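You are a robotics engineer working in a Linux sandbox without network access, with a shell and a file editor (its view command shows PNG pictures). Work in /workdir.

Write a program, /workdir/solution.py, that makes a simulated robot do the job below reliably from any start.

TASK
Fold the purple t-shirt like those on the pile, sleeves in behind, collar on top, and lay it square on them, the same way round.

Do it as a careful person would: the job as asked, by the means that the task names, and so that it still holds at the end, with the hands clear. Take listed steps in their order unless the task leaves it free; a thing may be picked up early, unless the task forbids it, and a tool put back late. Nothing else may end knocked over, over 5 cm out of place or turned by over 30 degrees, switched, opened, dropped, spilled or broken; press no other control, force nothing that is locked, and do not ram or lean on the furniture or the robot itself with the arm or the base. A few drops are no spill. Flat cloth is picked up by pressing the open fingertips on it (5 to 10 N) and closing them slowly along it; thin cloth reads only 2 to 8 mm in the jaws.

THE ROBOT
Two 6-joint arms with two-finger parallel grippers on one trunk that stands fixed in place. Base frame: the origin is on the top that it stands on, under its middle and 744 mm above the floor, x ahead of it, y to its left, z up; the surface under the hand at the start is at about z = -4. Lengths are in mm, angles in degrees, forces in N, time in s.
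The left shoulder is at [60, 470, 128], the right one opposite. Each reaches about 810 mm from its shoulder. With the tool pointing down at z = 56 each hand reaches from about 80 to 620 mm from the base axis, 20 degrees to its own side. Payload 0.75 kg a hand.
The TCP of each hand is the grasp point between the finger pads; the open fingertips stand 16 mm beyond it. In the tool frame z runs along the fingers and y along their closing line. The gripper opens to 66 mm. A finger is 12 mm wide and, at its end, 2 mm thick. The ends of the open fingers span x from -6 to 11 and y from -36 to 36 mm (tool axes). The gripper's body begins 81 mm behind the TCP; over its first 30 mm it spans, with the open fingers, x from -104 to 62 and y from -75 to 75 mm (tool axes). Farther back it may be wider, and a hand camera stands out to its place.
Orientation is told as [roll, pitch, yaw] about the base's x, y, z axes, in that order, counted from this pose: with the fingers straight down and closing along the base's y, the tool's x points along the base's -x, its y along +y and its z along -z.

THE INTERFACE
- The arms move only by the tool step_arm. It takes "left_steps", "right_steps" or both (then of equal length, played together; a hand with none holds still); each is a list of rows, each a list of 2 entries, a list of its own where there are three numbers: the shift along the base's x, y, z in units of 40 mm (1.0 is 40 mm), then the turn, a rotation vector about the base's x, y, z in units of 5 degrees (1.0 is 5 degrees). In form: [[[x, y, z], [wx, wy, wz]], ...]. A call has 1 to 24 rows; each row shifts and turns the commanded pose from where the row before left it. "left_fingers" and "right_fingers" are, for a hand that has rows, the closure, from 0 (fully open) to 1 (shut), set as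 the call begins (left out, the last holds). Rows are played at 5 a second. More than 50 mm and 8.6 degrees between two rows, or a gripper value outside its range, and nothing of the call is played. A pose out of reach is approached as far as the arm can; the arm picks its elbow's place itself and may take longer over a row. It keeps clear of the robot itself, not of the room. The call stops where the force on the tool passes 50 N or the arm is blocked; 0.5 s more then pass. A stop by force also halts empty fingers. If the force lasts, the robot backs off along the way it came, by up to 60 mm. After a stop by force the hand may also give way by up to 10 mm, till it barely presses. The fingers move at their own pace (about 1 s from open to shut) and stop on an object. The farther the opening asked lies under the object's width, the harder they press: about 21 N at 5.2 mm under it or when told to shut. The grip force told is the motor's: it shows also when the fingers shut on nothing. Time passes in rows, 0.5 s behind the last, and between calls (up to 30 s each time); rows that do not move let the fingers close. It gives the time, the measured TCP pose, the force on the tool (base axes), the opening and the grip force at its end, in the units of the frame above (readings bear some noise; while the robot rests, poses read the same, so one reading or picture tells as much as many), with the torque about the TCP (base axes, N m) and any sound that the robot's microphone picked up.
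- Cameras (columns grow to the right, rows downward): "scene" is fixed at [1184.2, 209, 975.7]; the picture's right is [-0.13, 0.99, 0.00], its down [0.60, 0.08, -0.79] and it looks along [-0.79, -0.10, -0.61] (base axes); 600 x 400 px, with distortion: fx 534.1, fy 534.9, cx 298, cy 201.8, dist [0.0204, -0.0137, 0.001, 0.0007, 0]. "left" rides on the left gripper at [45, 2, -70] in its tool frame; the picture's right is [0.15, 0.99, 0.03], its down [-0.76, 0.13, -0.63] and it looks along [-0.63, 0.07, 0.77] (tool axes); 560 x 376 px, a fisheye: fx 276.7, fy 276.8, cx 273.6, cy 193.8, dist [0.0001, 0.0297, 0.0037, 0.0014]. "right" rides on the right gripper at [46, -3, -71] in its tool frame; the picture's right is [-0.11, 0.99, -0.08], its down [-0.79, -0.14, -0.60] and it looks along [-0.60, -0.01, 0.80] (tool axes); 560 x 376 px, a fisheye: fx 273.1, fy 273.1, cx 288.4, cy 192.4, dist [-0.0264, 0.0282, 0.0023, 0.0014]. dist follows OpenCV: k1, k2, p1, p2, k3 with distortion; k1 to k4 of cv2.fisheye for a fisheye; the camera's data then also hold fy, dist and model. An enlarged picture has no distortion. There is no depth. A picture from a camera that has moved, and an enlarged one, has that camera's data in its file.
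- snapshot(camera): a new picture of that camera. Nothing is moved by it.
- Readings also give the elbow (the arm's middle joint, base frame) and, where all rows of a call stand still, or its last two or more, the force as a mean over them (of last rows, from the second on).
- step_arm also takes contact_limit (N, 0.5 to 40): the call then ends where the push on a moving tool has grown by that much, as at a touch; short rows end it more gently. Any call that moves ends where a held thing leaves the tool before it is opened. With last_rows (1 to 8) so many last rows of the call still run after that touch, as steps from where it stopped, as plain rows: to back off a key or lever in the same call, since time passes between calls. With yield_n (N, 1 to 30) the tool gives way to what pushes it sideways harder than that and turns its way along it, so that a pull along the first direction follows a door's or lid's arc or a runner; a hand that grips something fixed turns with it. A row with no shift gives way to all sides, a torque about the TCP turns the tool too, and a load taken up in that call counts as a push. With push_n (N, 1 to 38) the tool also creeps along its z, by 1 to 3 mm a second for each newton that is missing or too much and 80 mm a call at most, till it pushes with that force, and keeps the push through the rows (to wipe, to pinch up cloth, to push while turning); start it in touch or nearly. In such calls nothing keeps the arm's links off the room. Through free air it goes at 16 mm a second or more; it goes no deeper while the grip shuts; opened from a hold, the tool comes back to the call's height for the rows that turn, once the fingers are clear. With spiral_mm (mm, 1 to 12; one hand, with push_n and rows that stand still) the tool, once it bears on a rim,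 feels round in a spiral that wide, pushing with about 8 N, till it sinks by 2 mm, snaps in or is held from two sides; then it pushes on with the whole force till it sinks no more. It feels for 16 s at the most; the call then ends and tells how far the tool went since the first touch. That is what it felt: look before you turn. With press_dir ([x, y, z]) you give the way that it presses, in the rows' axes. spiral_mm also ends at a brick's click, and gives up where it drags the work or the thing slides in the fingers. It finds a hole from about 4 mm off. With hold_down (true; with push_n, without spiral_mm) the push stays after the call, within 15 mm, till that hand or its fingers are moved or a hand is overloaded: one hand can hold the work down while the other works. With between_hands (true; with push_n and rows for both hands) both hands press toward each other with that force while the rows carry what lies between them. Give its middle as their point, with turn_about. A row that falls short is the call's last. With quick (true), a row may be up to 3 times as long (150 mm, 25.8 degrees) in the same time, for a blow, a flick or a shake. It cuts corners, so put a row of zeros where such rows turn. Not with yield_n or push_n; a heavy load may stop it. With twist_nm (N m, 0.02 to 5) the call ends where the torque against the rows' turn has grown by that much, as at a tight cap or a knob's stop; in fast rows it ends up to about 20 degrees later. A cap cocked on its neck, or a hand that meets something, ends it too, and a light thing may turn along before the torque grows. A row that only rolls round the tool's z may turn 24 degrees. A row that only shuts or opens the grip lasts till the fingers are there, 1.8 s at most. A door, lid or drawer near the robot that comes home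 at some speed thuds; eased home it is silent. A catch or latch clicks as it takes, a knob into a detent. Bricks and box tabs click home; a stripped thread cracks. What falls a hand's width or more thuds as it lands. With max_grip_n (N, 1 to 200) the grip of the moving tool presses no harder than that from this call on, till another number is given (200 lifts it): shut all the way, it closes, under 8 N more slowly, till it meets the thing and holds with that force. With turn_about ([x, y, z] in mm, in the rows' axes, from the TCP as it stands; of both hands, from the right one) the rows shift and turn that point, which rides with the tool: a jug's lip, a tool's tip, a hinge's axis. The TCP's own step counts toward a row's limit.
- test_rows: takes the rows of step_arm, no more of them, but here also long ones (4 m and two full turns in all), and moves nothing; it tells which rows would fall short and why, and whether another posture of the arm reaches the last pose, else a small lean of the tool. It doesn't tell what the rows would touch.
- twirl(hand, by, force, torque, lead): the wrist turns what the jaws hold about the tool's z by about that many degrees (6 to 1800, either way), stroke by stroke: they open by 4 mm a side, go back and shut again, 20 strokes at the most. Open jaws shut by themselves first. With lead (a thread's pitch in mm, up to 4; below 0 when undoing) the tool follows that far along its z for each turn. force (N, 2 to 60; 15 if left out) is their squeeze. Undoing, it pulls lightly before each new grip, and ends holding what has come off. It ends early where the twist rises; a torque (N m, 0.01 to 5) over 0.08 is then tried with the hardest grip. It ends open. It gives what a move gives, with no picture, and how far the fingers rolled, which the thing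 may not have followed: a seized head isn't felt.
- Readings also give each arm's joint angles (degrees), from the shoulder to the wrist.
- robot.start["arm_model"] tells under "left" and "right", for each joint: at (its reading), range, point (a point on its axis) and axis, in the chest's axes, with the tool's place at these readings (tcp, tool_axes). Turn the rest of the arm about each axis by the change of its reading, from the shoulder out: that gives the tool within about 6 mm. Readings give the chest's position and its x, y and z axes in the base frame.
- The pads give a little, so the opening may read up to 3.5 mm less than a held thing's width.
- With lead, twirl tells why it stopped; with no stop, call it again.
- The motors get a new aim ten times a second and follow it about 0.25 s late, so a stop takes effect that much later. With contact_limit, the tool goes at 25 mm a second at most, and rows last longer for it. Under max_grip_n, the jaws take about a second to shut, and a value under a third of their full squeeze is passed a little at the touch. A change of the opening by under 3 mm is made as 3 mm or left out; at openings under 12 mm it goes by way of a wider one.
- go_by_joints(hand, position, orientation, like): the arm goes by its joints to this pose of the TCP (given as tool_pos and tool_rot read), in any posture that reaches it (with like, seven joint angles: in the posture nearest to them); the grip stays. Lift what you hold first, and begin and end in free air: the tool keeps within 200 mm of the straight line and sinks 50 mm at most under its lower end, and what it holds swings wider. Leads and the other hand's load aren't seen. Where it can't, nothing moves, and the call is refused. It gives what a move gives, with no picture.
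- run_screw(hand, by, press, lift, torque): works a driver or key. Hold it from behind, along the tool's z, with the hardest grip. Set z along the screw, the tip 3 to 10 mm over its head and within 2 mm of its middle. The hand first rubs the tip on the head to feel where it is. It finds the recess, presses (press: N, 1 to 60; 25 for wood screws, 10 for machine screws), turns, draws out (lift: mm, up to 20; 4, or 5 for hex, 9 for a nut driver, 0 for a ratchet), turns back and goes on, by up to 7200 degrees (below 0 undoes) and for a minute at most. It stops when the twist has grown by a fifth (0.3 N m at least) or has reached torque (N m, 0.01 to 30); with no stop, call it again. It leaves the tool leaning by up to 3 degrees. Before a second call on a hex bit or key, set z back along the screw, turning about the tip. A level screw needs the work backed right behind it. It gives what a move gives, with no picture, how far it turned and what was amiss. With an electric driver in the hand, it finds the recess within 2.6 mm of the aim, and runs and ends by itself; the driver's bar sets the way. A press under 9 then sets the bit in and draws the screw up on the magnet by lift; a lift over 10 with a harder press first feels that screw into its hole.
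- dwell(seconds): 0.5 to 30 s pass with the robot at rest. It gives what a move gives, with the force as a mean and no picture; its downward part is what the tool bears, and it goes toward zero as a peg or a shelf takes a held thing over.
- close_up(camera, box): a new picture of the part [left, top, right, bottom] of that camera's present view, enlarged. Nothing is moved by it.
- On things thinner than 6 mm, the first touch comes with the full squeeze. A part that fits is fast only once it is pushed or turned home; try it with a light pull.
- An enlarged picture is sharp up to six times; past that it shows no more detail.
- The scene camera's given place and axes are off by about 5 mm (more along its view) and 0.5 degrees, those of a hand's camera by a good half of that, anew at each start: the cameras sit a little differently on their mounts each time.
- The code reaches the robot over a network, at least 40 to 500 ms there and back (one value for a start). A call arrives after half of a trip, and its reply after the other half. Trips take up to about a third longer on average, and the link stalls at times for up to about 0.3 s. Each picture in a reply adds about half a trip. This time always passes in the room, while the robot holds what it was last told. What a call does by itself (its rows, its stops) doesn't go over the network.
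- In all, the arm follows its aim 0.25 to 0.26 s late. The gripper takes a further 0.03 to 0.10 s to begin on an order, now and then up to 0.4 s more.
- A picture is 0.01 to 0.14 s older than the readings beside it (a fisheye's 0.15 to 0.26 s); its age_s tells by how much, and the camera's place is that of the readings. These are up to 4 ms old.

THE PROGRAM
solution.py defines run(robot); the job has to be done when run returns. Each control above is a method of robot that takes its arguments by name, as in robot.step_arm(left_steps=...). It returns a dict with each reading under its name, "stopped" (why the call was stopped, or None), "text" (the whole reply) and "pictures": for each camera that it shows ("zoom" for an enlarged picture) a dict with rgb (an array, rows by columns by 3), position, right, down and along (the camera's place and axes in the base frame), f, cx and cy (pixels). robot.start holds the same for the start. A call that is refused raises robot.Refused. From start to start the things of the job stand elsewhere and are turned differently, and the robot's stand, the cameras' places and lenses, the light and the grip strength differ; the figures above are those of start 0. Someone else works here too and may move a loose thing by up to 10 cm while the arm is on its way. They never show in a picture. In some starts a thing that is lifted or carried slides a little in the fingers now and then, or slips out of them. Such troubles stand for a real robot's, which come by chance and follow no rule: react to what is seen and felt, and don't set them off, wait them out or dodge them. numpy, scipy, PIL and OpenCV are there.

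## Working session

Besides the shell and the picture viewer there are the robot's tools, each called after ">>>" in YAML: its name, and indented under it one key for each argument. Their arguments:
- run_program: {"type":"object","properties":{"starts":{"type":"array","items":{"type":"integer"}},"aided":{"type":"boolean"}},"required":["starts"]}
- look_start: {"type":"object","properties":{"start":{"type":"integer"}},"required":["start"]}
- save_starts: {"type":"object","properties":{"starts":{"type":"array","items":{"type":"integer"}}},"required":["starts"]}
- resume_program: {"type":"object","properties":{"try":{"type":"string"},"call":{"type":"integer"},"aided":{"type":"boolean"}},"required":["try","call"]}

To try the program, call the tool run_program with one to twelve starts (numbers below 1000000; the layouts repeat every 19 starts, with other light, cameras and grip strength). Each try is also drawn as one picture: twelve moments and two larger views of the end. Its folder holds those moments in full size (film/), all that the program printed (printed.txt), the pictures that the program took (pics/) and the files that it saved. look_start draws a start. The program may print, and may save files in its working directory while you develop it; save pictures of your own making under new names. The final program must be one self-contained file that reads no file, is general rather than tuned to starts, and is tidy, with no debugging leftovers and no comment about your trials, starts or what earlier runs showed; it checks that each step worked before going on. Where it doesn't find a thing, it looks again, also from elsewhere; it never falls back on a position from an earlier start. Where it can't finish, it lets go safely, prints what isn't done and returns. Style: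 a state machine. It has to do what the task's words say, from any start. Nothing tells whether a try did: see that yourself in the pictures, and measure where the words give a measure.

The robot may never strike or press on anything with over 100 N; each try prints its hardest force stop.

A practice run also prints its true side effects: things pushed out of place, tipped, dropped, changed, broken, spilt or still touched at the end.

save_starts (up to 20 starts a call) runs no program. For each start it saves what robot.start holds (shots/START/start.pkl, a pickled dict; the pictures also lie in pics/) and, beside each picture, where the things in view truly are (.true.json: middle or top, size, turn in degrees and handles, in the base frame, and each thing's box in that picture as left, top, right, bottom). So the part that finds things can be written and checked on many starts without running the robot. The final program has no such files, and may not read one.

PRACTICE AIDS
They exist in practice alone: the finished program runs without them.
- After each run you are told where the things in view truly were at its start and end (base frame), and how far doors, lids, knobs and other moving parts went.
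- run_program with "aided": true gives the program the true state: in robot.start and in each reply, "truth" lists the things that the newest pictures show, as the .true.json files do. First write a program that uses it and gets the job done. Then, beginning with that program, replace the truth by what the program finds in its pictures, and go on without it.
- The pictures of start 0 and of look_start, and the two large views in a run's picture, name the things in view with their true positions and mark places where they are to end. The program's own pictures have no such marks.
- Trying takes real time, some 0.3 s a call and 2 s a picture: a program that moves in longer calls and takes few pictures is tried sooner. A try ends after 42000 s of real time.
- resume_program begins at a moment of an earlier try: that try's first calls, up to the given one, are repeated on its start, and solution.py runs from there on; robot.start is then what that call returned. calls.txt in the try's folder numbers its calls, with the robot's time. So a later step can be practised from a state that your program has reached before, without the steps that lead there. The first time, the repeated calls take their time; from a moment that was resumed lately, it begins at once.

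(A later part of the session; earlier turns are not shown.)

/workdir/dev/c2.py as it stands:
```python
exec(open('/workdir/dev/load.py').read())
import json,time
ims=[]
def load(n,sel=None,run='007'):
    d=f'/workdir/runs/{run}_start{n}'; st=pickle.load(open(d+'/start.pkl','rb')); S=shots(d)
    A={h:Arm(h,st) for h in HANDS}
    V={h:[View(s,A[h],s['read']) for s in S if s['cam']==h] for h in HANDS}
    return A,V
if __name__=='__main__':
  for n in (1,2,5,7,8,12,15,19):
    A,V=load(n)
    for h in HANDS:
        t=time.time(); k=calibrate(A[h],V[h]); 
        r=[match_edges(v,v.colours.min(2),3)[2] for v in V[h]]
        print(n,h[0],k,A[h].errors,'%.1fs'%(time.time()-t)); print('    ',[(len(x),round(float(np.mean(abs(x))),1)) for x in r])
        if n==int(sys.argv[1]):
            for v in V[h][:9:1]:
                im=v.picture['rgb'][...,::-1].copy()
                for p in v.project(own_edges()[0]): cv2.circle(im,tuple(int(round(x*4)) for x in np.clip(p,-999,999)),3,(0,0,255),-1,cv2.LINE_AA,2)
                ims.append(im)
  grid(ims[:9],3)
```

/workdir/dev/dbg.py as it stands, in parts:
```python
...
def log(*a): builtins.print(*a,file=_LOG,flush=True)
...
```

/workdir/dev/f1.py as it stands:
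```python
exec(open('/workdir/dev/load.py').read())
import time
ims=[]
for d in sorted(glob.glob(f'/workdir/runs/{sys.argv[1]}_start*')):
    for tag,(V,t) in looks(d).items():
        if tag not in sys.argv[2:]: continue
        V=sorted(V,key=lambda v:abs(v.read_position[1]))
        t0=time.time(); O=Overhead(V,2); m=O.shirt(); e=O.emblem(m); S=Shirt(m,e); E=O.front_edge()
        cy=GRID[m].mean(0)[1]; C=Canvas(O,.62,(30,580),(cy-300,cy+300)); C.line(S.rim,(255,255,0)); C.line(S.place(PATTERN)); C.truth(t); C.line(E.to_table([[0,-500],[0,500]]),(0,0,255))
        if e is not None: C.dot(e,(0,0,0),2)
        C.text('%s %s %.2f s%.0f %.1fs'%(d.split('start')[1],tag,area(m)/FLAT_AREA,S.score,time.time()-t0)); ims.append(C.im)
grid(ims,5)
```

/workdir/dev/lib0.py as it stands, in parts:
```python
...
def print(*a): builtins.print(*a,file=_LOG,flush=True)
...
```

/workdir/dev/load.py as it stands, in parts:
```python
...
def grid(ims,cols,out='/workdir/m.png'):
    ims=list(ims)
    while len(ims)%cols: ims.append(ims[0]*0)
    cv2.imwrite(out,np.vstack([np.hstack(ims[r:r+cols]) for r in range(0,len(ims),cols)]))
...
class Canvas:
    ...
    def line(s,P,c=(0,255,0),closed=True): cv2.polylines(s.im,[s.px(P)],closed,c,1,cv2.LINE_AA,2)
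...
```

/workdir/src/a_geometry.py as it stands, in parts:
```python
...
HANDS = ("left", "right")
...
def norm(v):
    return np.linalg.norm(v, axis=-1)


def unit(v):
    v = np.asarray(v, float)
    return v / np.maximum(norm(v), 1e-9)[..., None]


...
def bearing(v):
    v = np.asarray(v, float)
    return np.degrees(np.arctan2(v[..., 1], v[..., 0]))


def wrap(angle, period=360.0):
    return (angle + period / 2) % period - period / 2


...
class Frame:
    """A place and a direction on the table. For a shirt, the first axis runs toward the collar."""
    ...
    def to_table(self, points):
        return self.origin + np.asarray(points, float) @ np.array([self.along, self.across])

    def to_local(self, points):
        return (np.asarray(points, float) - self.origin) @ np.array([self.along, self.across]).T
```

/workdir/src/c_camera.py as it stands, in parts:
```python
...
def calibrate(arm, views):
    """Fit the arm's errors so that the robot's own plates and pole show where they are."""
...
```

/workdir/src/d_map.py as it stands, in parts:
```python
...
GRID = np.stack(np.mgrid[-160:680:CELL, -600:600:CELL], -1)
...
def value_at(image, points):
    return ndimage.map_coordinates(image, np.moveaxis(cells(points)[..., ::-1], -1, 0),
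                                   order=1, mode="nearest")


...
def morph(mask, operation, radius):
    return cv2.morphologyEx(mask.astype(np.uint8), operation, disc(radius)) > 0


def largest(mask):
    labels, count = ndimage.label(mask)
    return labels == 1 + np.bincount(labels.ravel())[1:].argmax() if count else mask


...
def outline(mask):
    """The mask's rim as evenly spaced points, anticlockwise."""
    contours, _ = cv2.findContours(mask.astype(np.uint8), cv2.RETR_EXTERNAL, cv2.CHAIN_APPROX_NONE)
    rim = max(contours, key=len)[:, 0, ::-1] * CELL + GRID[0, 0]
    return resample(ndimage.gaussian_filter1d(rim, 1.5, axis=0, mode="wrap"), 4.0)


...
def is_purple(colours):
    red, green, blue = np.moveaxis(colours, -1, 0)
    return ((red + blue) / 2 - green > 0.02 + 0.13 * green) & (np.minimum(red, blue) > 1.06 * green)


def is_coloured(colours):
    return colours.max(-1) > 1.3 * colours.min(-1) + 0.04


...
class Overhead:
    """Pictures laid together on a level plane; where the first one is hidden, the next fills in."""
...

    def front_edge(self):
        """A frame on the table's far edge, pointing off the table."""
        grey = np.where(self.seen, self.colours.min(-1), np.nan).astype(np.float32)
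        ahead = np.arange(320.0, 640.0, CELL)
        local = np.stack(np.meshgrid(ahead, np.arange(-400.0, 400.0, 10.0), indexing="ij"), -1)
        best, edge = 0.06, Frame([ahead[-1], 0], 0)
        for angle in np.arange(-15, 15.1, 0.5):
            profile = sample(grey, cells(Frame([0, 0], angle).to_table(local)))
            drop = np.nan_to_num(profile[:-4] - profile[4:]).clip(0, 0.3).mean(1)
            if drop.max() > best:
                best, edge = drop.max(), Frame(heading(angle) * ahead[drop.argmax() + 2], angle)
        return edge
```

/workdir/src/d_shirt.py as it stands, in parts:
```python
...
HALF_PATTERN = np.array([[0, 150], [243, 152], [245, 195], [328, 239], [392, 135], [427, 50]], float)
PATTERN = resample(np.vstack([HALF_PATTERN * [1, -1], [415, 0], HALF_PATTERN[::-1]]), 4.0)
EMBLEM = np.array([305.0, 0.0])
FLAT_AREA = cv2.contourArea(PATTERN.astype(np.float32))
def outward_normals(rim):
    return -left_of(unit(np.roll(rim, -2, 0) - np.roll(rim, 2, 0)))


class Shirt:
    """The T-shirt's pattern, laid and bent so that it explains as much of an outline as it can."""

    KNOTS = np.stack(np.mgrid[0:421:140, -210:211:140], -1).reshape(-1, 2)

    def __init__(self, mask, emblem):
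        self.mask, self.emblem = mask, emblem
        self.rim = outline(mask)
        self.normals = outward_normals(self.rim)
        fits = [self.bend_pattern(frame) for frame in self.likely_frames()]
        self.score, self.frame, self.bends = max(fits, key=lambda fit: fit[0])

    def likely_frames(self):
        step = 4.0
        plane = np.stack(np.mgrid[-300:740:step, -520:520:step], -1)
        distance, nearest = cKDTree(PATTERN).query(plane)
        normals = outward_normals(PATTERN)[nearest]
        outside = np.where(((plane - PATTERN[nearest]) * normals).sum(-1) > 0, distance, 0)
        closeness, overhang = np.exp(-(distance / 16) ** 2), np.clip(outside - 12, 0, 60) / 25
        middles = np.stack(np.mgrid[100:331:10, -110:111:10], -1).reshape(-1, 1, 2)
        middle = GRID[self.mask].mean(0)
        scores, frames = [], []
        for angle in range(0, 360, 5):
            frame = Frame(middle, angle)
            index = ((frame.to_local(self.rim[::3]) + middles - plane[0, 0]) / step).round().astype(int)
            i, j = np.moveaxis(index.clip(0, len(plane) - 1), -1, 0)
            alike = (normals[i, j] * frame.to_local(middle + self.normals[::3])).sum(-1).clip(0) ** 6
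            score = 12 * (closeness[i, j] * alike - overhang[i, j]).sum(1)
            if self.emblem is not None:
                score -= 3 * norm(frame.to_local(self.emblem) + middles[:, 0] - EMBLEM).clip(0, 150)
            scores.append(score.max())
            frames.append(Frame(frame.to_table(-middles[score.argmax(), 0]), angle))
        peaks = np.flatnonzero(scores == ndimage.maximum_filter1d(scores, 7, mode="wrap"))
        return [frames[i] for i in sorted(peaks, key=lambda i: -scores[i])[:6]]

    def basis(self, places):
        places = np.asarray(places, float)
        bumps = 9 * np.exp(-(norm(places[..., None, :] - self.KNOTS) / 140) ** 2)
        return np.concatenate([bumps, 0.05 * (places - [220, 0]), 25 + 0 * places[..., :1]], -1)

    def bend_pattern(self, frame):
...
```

View /workdir/m.png

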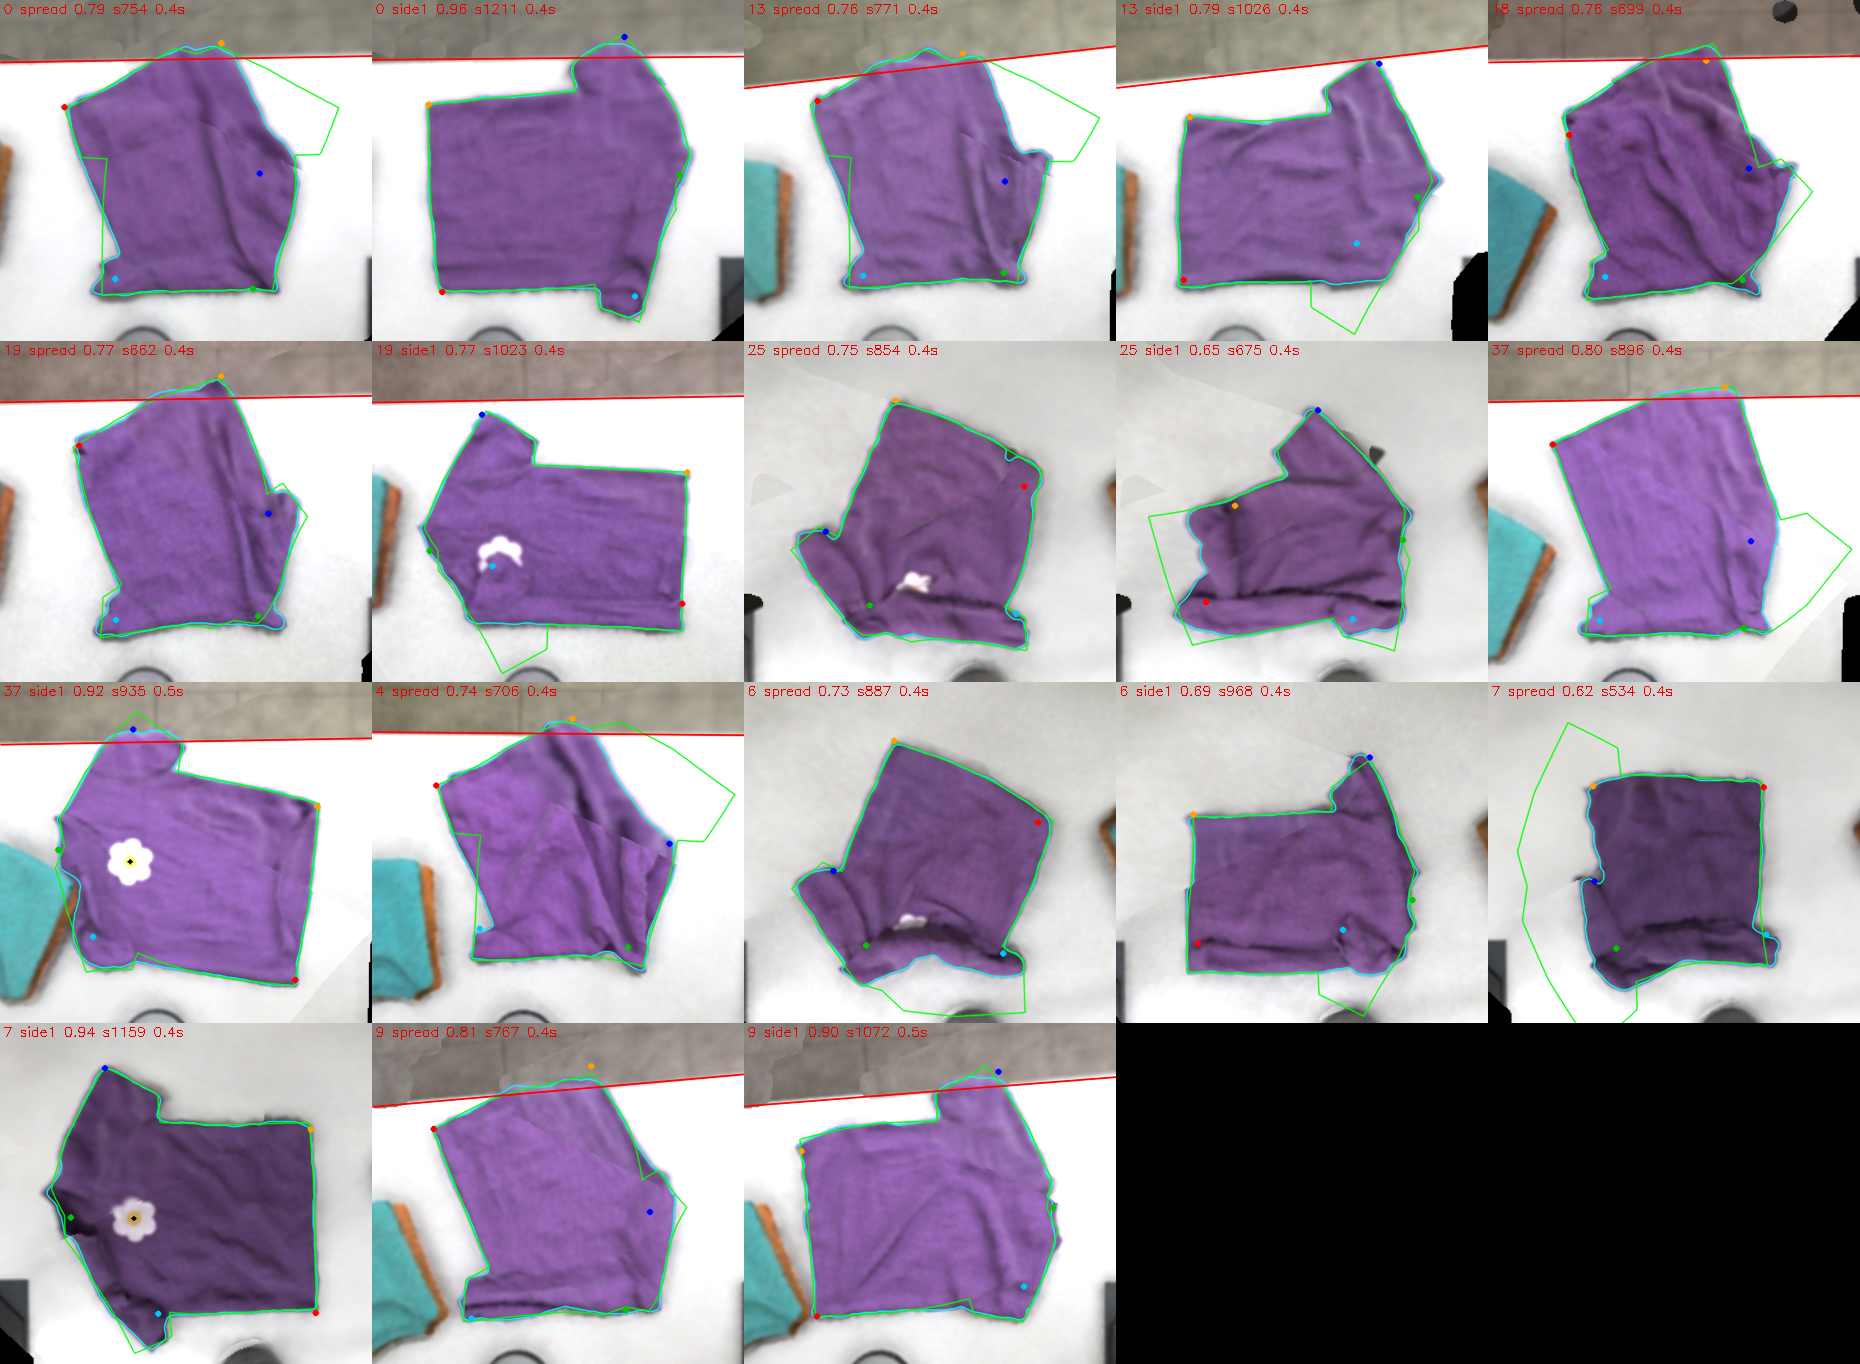

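```bash
cd /workdir; python - <<'EOF'
s=open('src/d_shirt.py').read()
s=s.replace('''    def __init__(self, mask, emblem):
        self.mask, self.emblem = mask, emblem
        self.rim = outline(mask)
        self.normals = outward_normals(self.rim)
        fits = [self.bend_pattern(frame) for frame in self.likely_frames()]
        self.score, self.frame, self.bends = max(fits, key=lambda fit: fit[0])

    def likely_frames(self):''','''    def __init__(self, mask, emblem, edge, angles=range(0, 360, 15), pattern=PATTERN):
        self.mask, self.emblem, self.pattern = mask, emblem, pattern
        rim = outline(mask)
        on_table = edge.to_local(rim)[:, 0] < 5
        self.rim, self.normals = rim[on_table], outward_normals(rim)[on_table]
        fits = [self.bend_pattern(frame) for frame in self.likely_frames(angles)]
        self.score, self.frame, self.bends = max(fits, key=lambda fit: fit[0])

    def likely_frames(self, angles):
        """For each direction, where the unbent pattern fits best."""''')
s=s.replace('''        scores, frames = [], []
        for angle in range(0, 360, 5):''','''        for angle in angles:''')
a=s.index('            scores.append(score.max())'); b=s.index('    def basis')
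s=s[:a]+'''            yield Frame(frame.to_table(-middles[score.argmax(), 0]), angle)

'''+s[b:]
a=s.index('    def likely_frames')
s=s[:a]+s[a:].replace('PATTERN','self.pattern')
s+='''class Oblong:
    """The rectangle that a folded garment's outline keeps to; its frame is at its middle."""

    def __init__(self, mask, toward=None):
        self.rim = outline(mask)
        normals = outward_normals(self.rim)
        angle = np.degrees(np.angle(np.exp(4j * np.radians(bearing(normals))).sum())) / 4
        if toward is None:
            toward = bearing(np.linalg.eigh(np.cov(GRID[mask].T))[1][:, 1])
        frame = Frame(GRID[mask].mean(0), toward + wrap(angle - toward, 90))
        local, facing = frame.to_local(self.rim), frame.to_local(frame.origin + normals)
        low, high = (np.array([np.median(local[way * facing[:, axis] > 0.7, axis]) for axis in (0, 1)])
                     for way in (-1, 1))
        self.frame = Frame(frame.to_table((low + high) / 2), frame.angle)
        self.size = high - low

    def beyond(self, points):
        """How far points lie outside it."""
        return (abs(self.frame.to_local(points)) - self.size / 2).max(-1)


def collar_strength(overhead, oblong):
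    """How clearly a collar's dark arc shows at the end toward which the oblong points."""
    shade = np.log(overhead.colours.sum(-1) + 0.05)
    turns = np.radians(np.arange(-55, 56, 5))
    best = 0.0
    for radius, aside in itertools.product((45, 55, 70), (-10, -5, 0, 5, 10)):
        arc = np.stack([radius * (1 - np.cos(turns)), radius * np.sin(turns) + aside], -1)
        depths = np.stack([oblong.size[0] / 2 - np.arange(32, 96, 2), np.zeros(32)], -1)
        profile = value_at(shade, oblong.frame.to_table(depths[:, None] + arc)).mean(1)
        best = max(best, (np.minimum(profile[:-10], profile[10:]) - profile[5:-5]).max())
    return best


'''
open('src/d_shirt.py','w').write(s)
s=open('src/d_map.py').read()
s=s.replace('''    def front_edge(self):''','''    def pile(self, edge):
        """The uppermost garment that is not purple."""
        on_table = (edge.to_local(GRID)[..., 0] < 5) & (GRID[..., 0] > -90) & self.seen
        garments = largest(morph(is_coloured(self.colours) & ~is_purple(self.colours) & on_table,
                                 cv2.MORPH_OPEN, 8))
        if not garments.any():
            return garments
        tints = self.colours - self.colours.mean(-1, keepdims=True)
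        tint = np.median(tints[garments], 0)
        alike = (tints @ tint > 0.45 * tint @ tint) & (unit(tints) @ unit(tint) > 0.8)
        return ndimage.binary_fill_holes(largest(morph(alike & on_table, cv2.MORPH_OPEN, 6)))

    def front_edge(self):''')
open('src/d_map.py','w').write(s)
EOF
cat > dev/f2.py <<'EOF'
exec(open('/workdir/dev/c2.py').read().split("if __name__")[0])
ims=[]
for n in (1,2,5,7,8,12,15,19):
    A,V=load(n)
    T=json.load(open(f'/workdir/shots/{n}/pics/000_scene.true.json'))['things']
    top=[t for t in T if 'folded' in t['name']]; top=max(top,key=lambda t:t['centre'][2]) if top else None
    for h in HANDS: calibrate(A[h],V[h])
    h,g=('right','left') if n in(1,5,7) else HANDS
    Vs=[V[h][7],V[h][5],V[h][6],V[g][7],V[g][6],V[g][5]]
    E=Overhead(Vs,-4).front_edge(); O=Overhead(Vs,30); m=O.pile(E); B=Oblong(m); B2=Oblong(m,B.frame.angle+180)
    print(n,E.origin,E.angle,B.frame.origin,round(B.frame.angle),B.size,'%.3f %.3f'%(collar_strength(O,B),collar_strength(O,B2)),top and (top['centre'],top['yaw']+90))
    C=Canvas(O,.55,(-80,680),(-450,450)); C.line(B.rim); C.line(E.to_table([[0,-500],[0,500]]),(0,0,255)); ims.append(C.im)
grid(ims,4)
EOF
python dev/f2.py; sed -i 's/S=Shirt(m,e); E=O.front_edge()/E=O.front_edge(); S=Shirt(m,e,E)/' dev/f1.py; cp m.png m1.png; python dev/f1.py 008 spread
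```

```text
1 [632.5 -44.2] -4.0 [ 131.  -242.1] 158 [208.5 173.2] 0.017 0.063 ([141.0, -242.0, 24.0], -23.0)
2 [366.8  48.3] 7.5 [176.7 260.2] -173 [207.5 173. ] 0.077 0.019 ([170.0, 257.0, 27.0], 186.0)
5 [614.7 -80.9] -7.5 [  66.9 -209.3] 156 [207.1 172.9] 0.015 0.072 ([77.0, -209.0, 22.0], -25.0)
7 [638.   0.] 0.0 [ 313.3 -324.1] -146 [198.3 175.1] 0.016 0.062 ([309.0, -325.0, 30.0], 34.0)
8 [396.2 -38.1] -5.5 [128.5 240.7] -162 [209.  173.5] 0.092 0.022 None
12 [397.9  10.4] 1.5 [122.8 229.2] -173 [207.5 173.9] 0.089 0.021 ([115.0, 228.0, 23.0], 185.0)
15 [483.5 -21.1] -2.5 [288.8 284.2] 169 [210.7 168.6] 0.074 0.015 ([283.0, 284.0, 31.0], 169.0)
19 [487.7  17. ] 2.0 [267.9 315.6] 171 [208.2 170.3] 0.064 0.010 ([265.0, 314.0, 27.0], 171.0)
```

View /workdir/m.png

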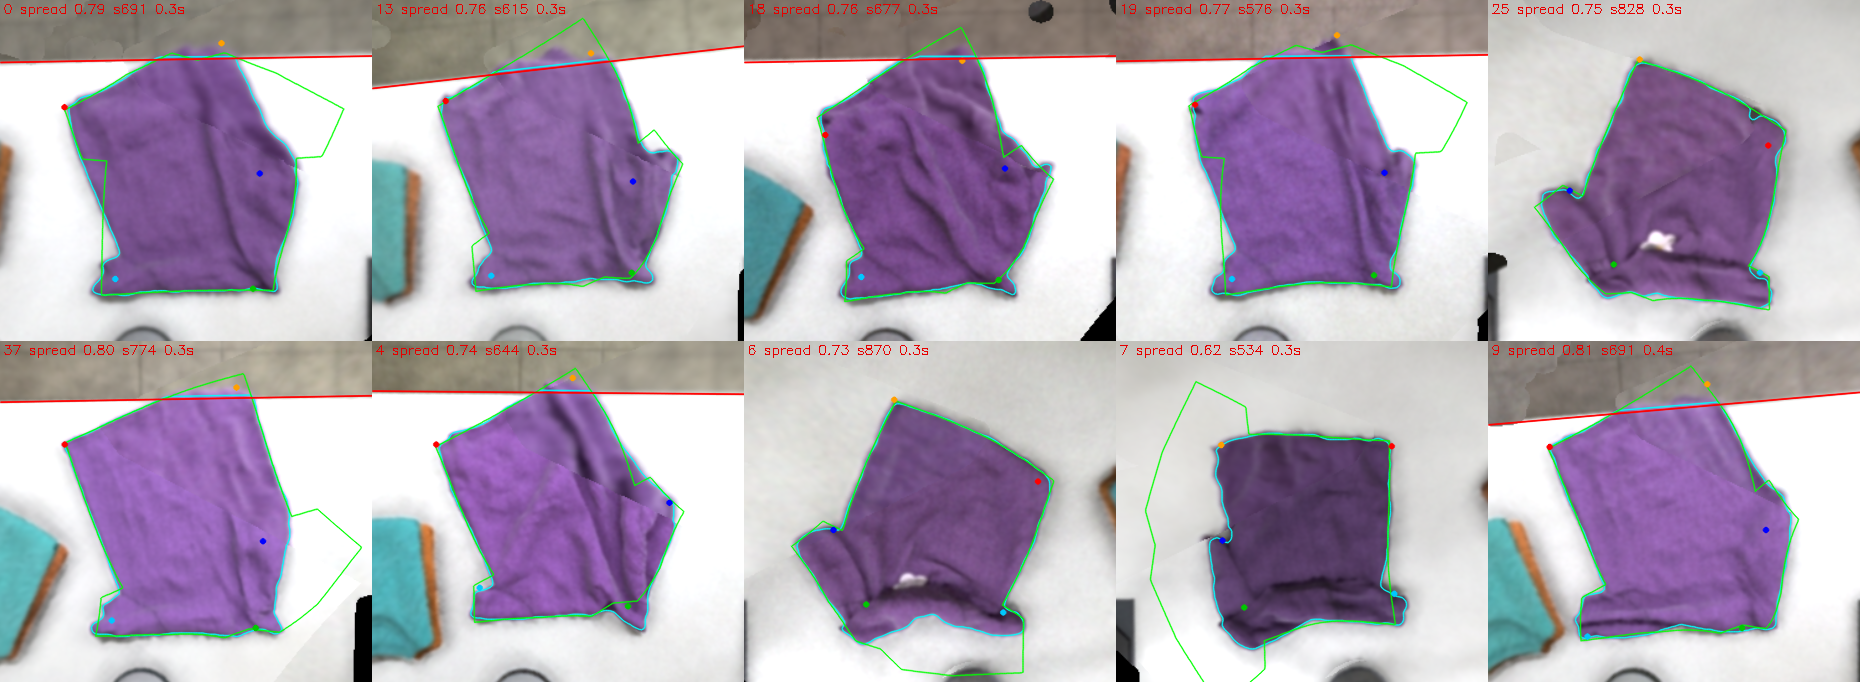

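```bash
cd /workdir; python - <<'EOF'
s=open('src/d_shirt.py').read()
s=s.replace('''        fits = [self.bend''','''        self.notches = rim[on_table & (turning(rim) < -40)]
        fits = [self.bend''')
s=s.replace('''class Shirt:''','''def turning(rim):
    """By how many degrees a rim turns left about each of its points."""
    return wrap(bearing(np.roll(rim, -5, 0) - rim) - bearing(rim - np.roll(rim, 5, 0)))


class Shirt:''')
s=s.replace('''EMBLEM = np.array([305.0, 0.0])''','''LANDMARKS = np.array([[305.0, 0.0], HALF_PATTERN[1], HALF_PATTERN[1] * [1, -1]])  # print, armpits''')
s=s.replace('''            if self.emblem is not None:
                score -= 3 * norm(frame.to_local(self.emblem) + middles[:, 0] - EMBLEM).clip(0, 150)
''','''            score += self.landmark_score(frame.to_table(LANDMARKS - middles))
''')
s=s.replace('''        if self.emblem is not None:
            score -= 3 * min(norm(frame.to_table(EMBLEM) + self.basis(EMBLEM) @ bends - self.emblem), 150)
        return score, frame, bends''','''        score += self.landmark_score(frame.to_table(LANDMARKS) + self.basis(LANDMARKS) @ bends)
        return score, frame, bends''')
s=s.replace('''    def basis(self''','''    def landmark_score(self, landmarks):
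        score = 0.0
        if len(self.notches):
            misses = cKDTree(self.notches).query(landmarks[..., 1:, :])[0]
            score += 140 * np.exp(-(misses / 22) ** 2).sum(-1)
        if self.emblem is not None:
            score -= 3 * norm(landmarks[..., 0, :] - self.emblem).clip(0, 150)
        return score

    def basis(self''')
open('src/d_shirt.py','w').write(s)
EOF
python dev/f1.py 008 spread side2 side3
```

```text
(no output)
```

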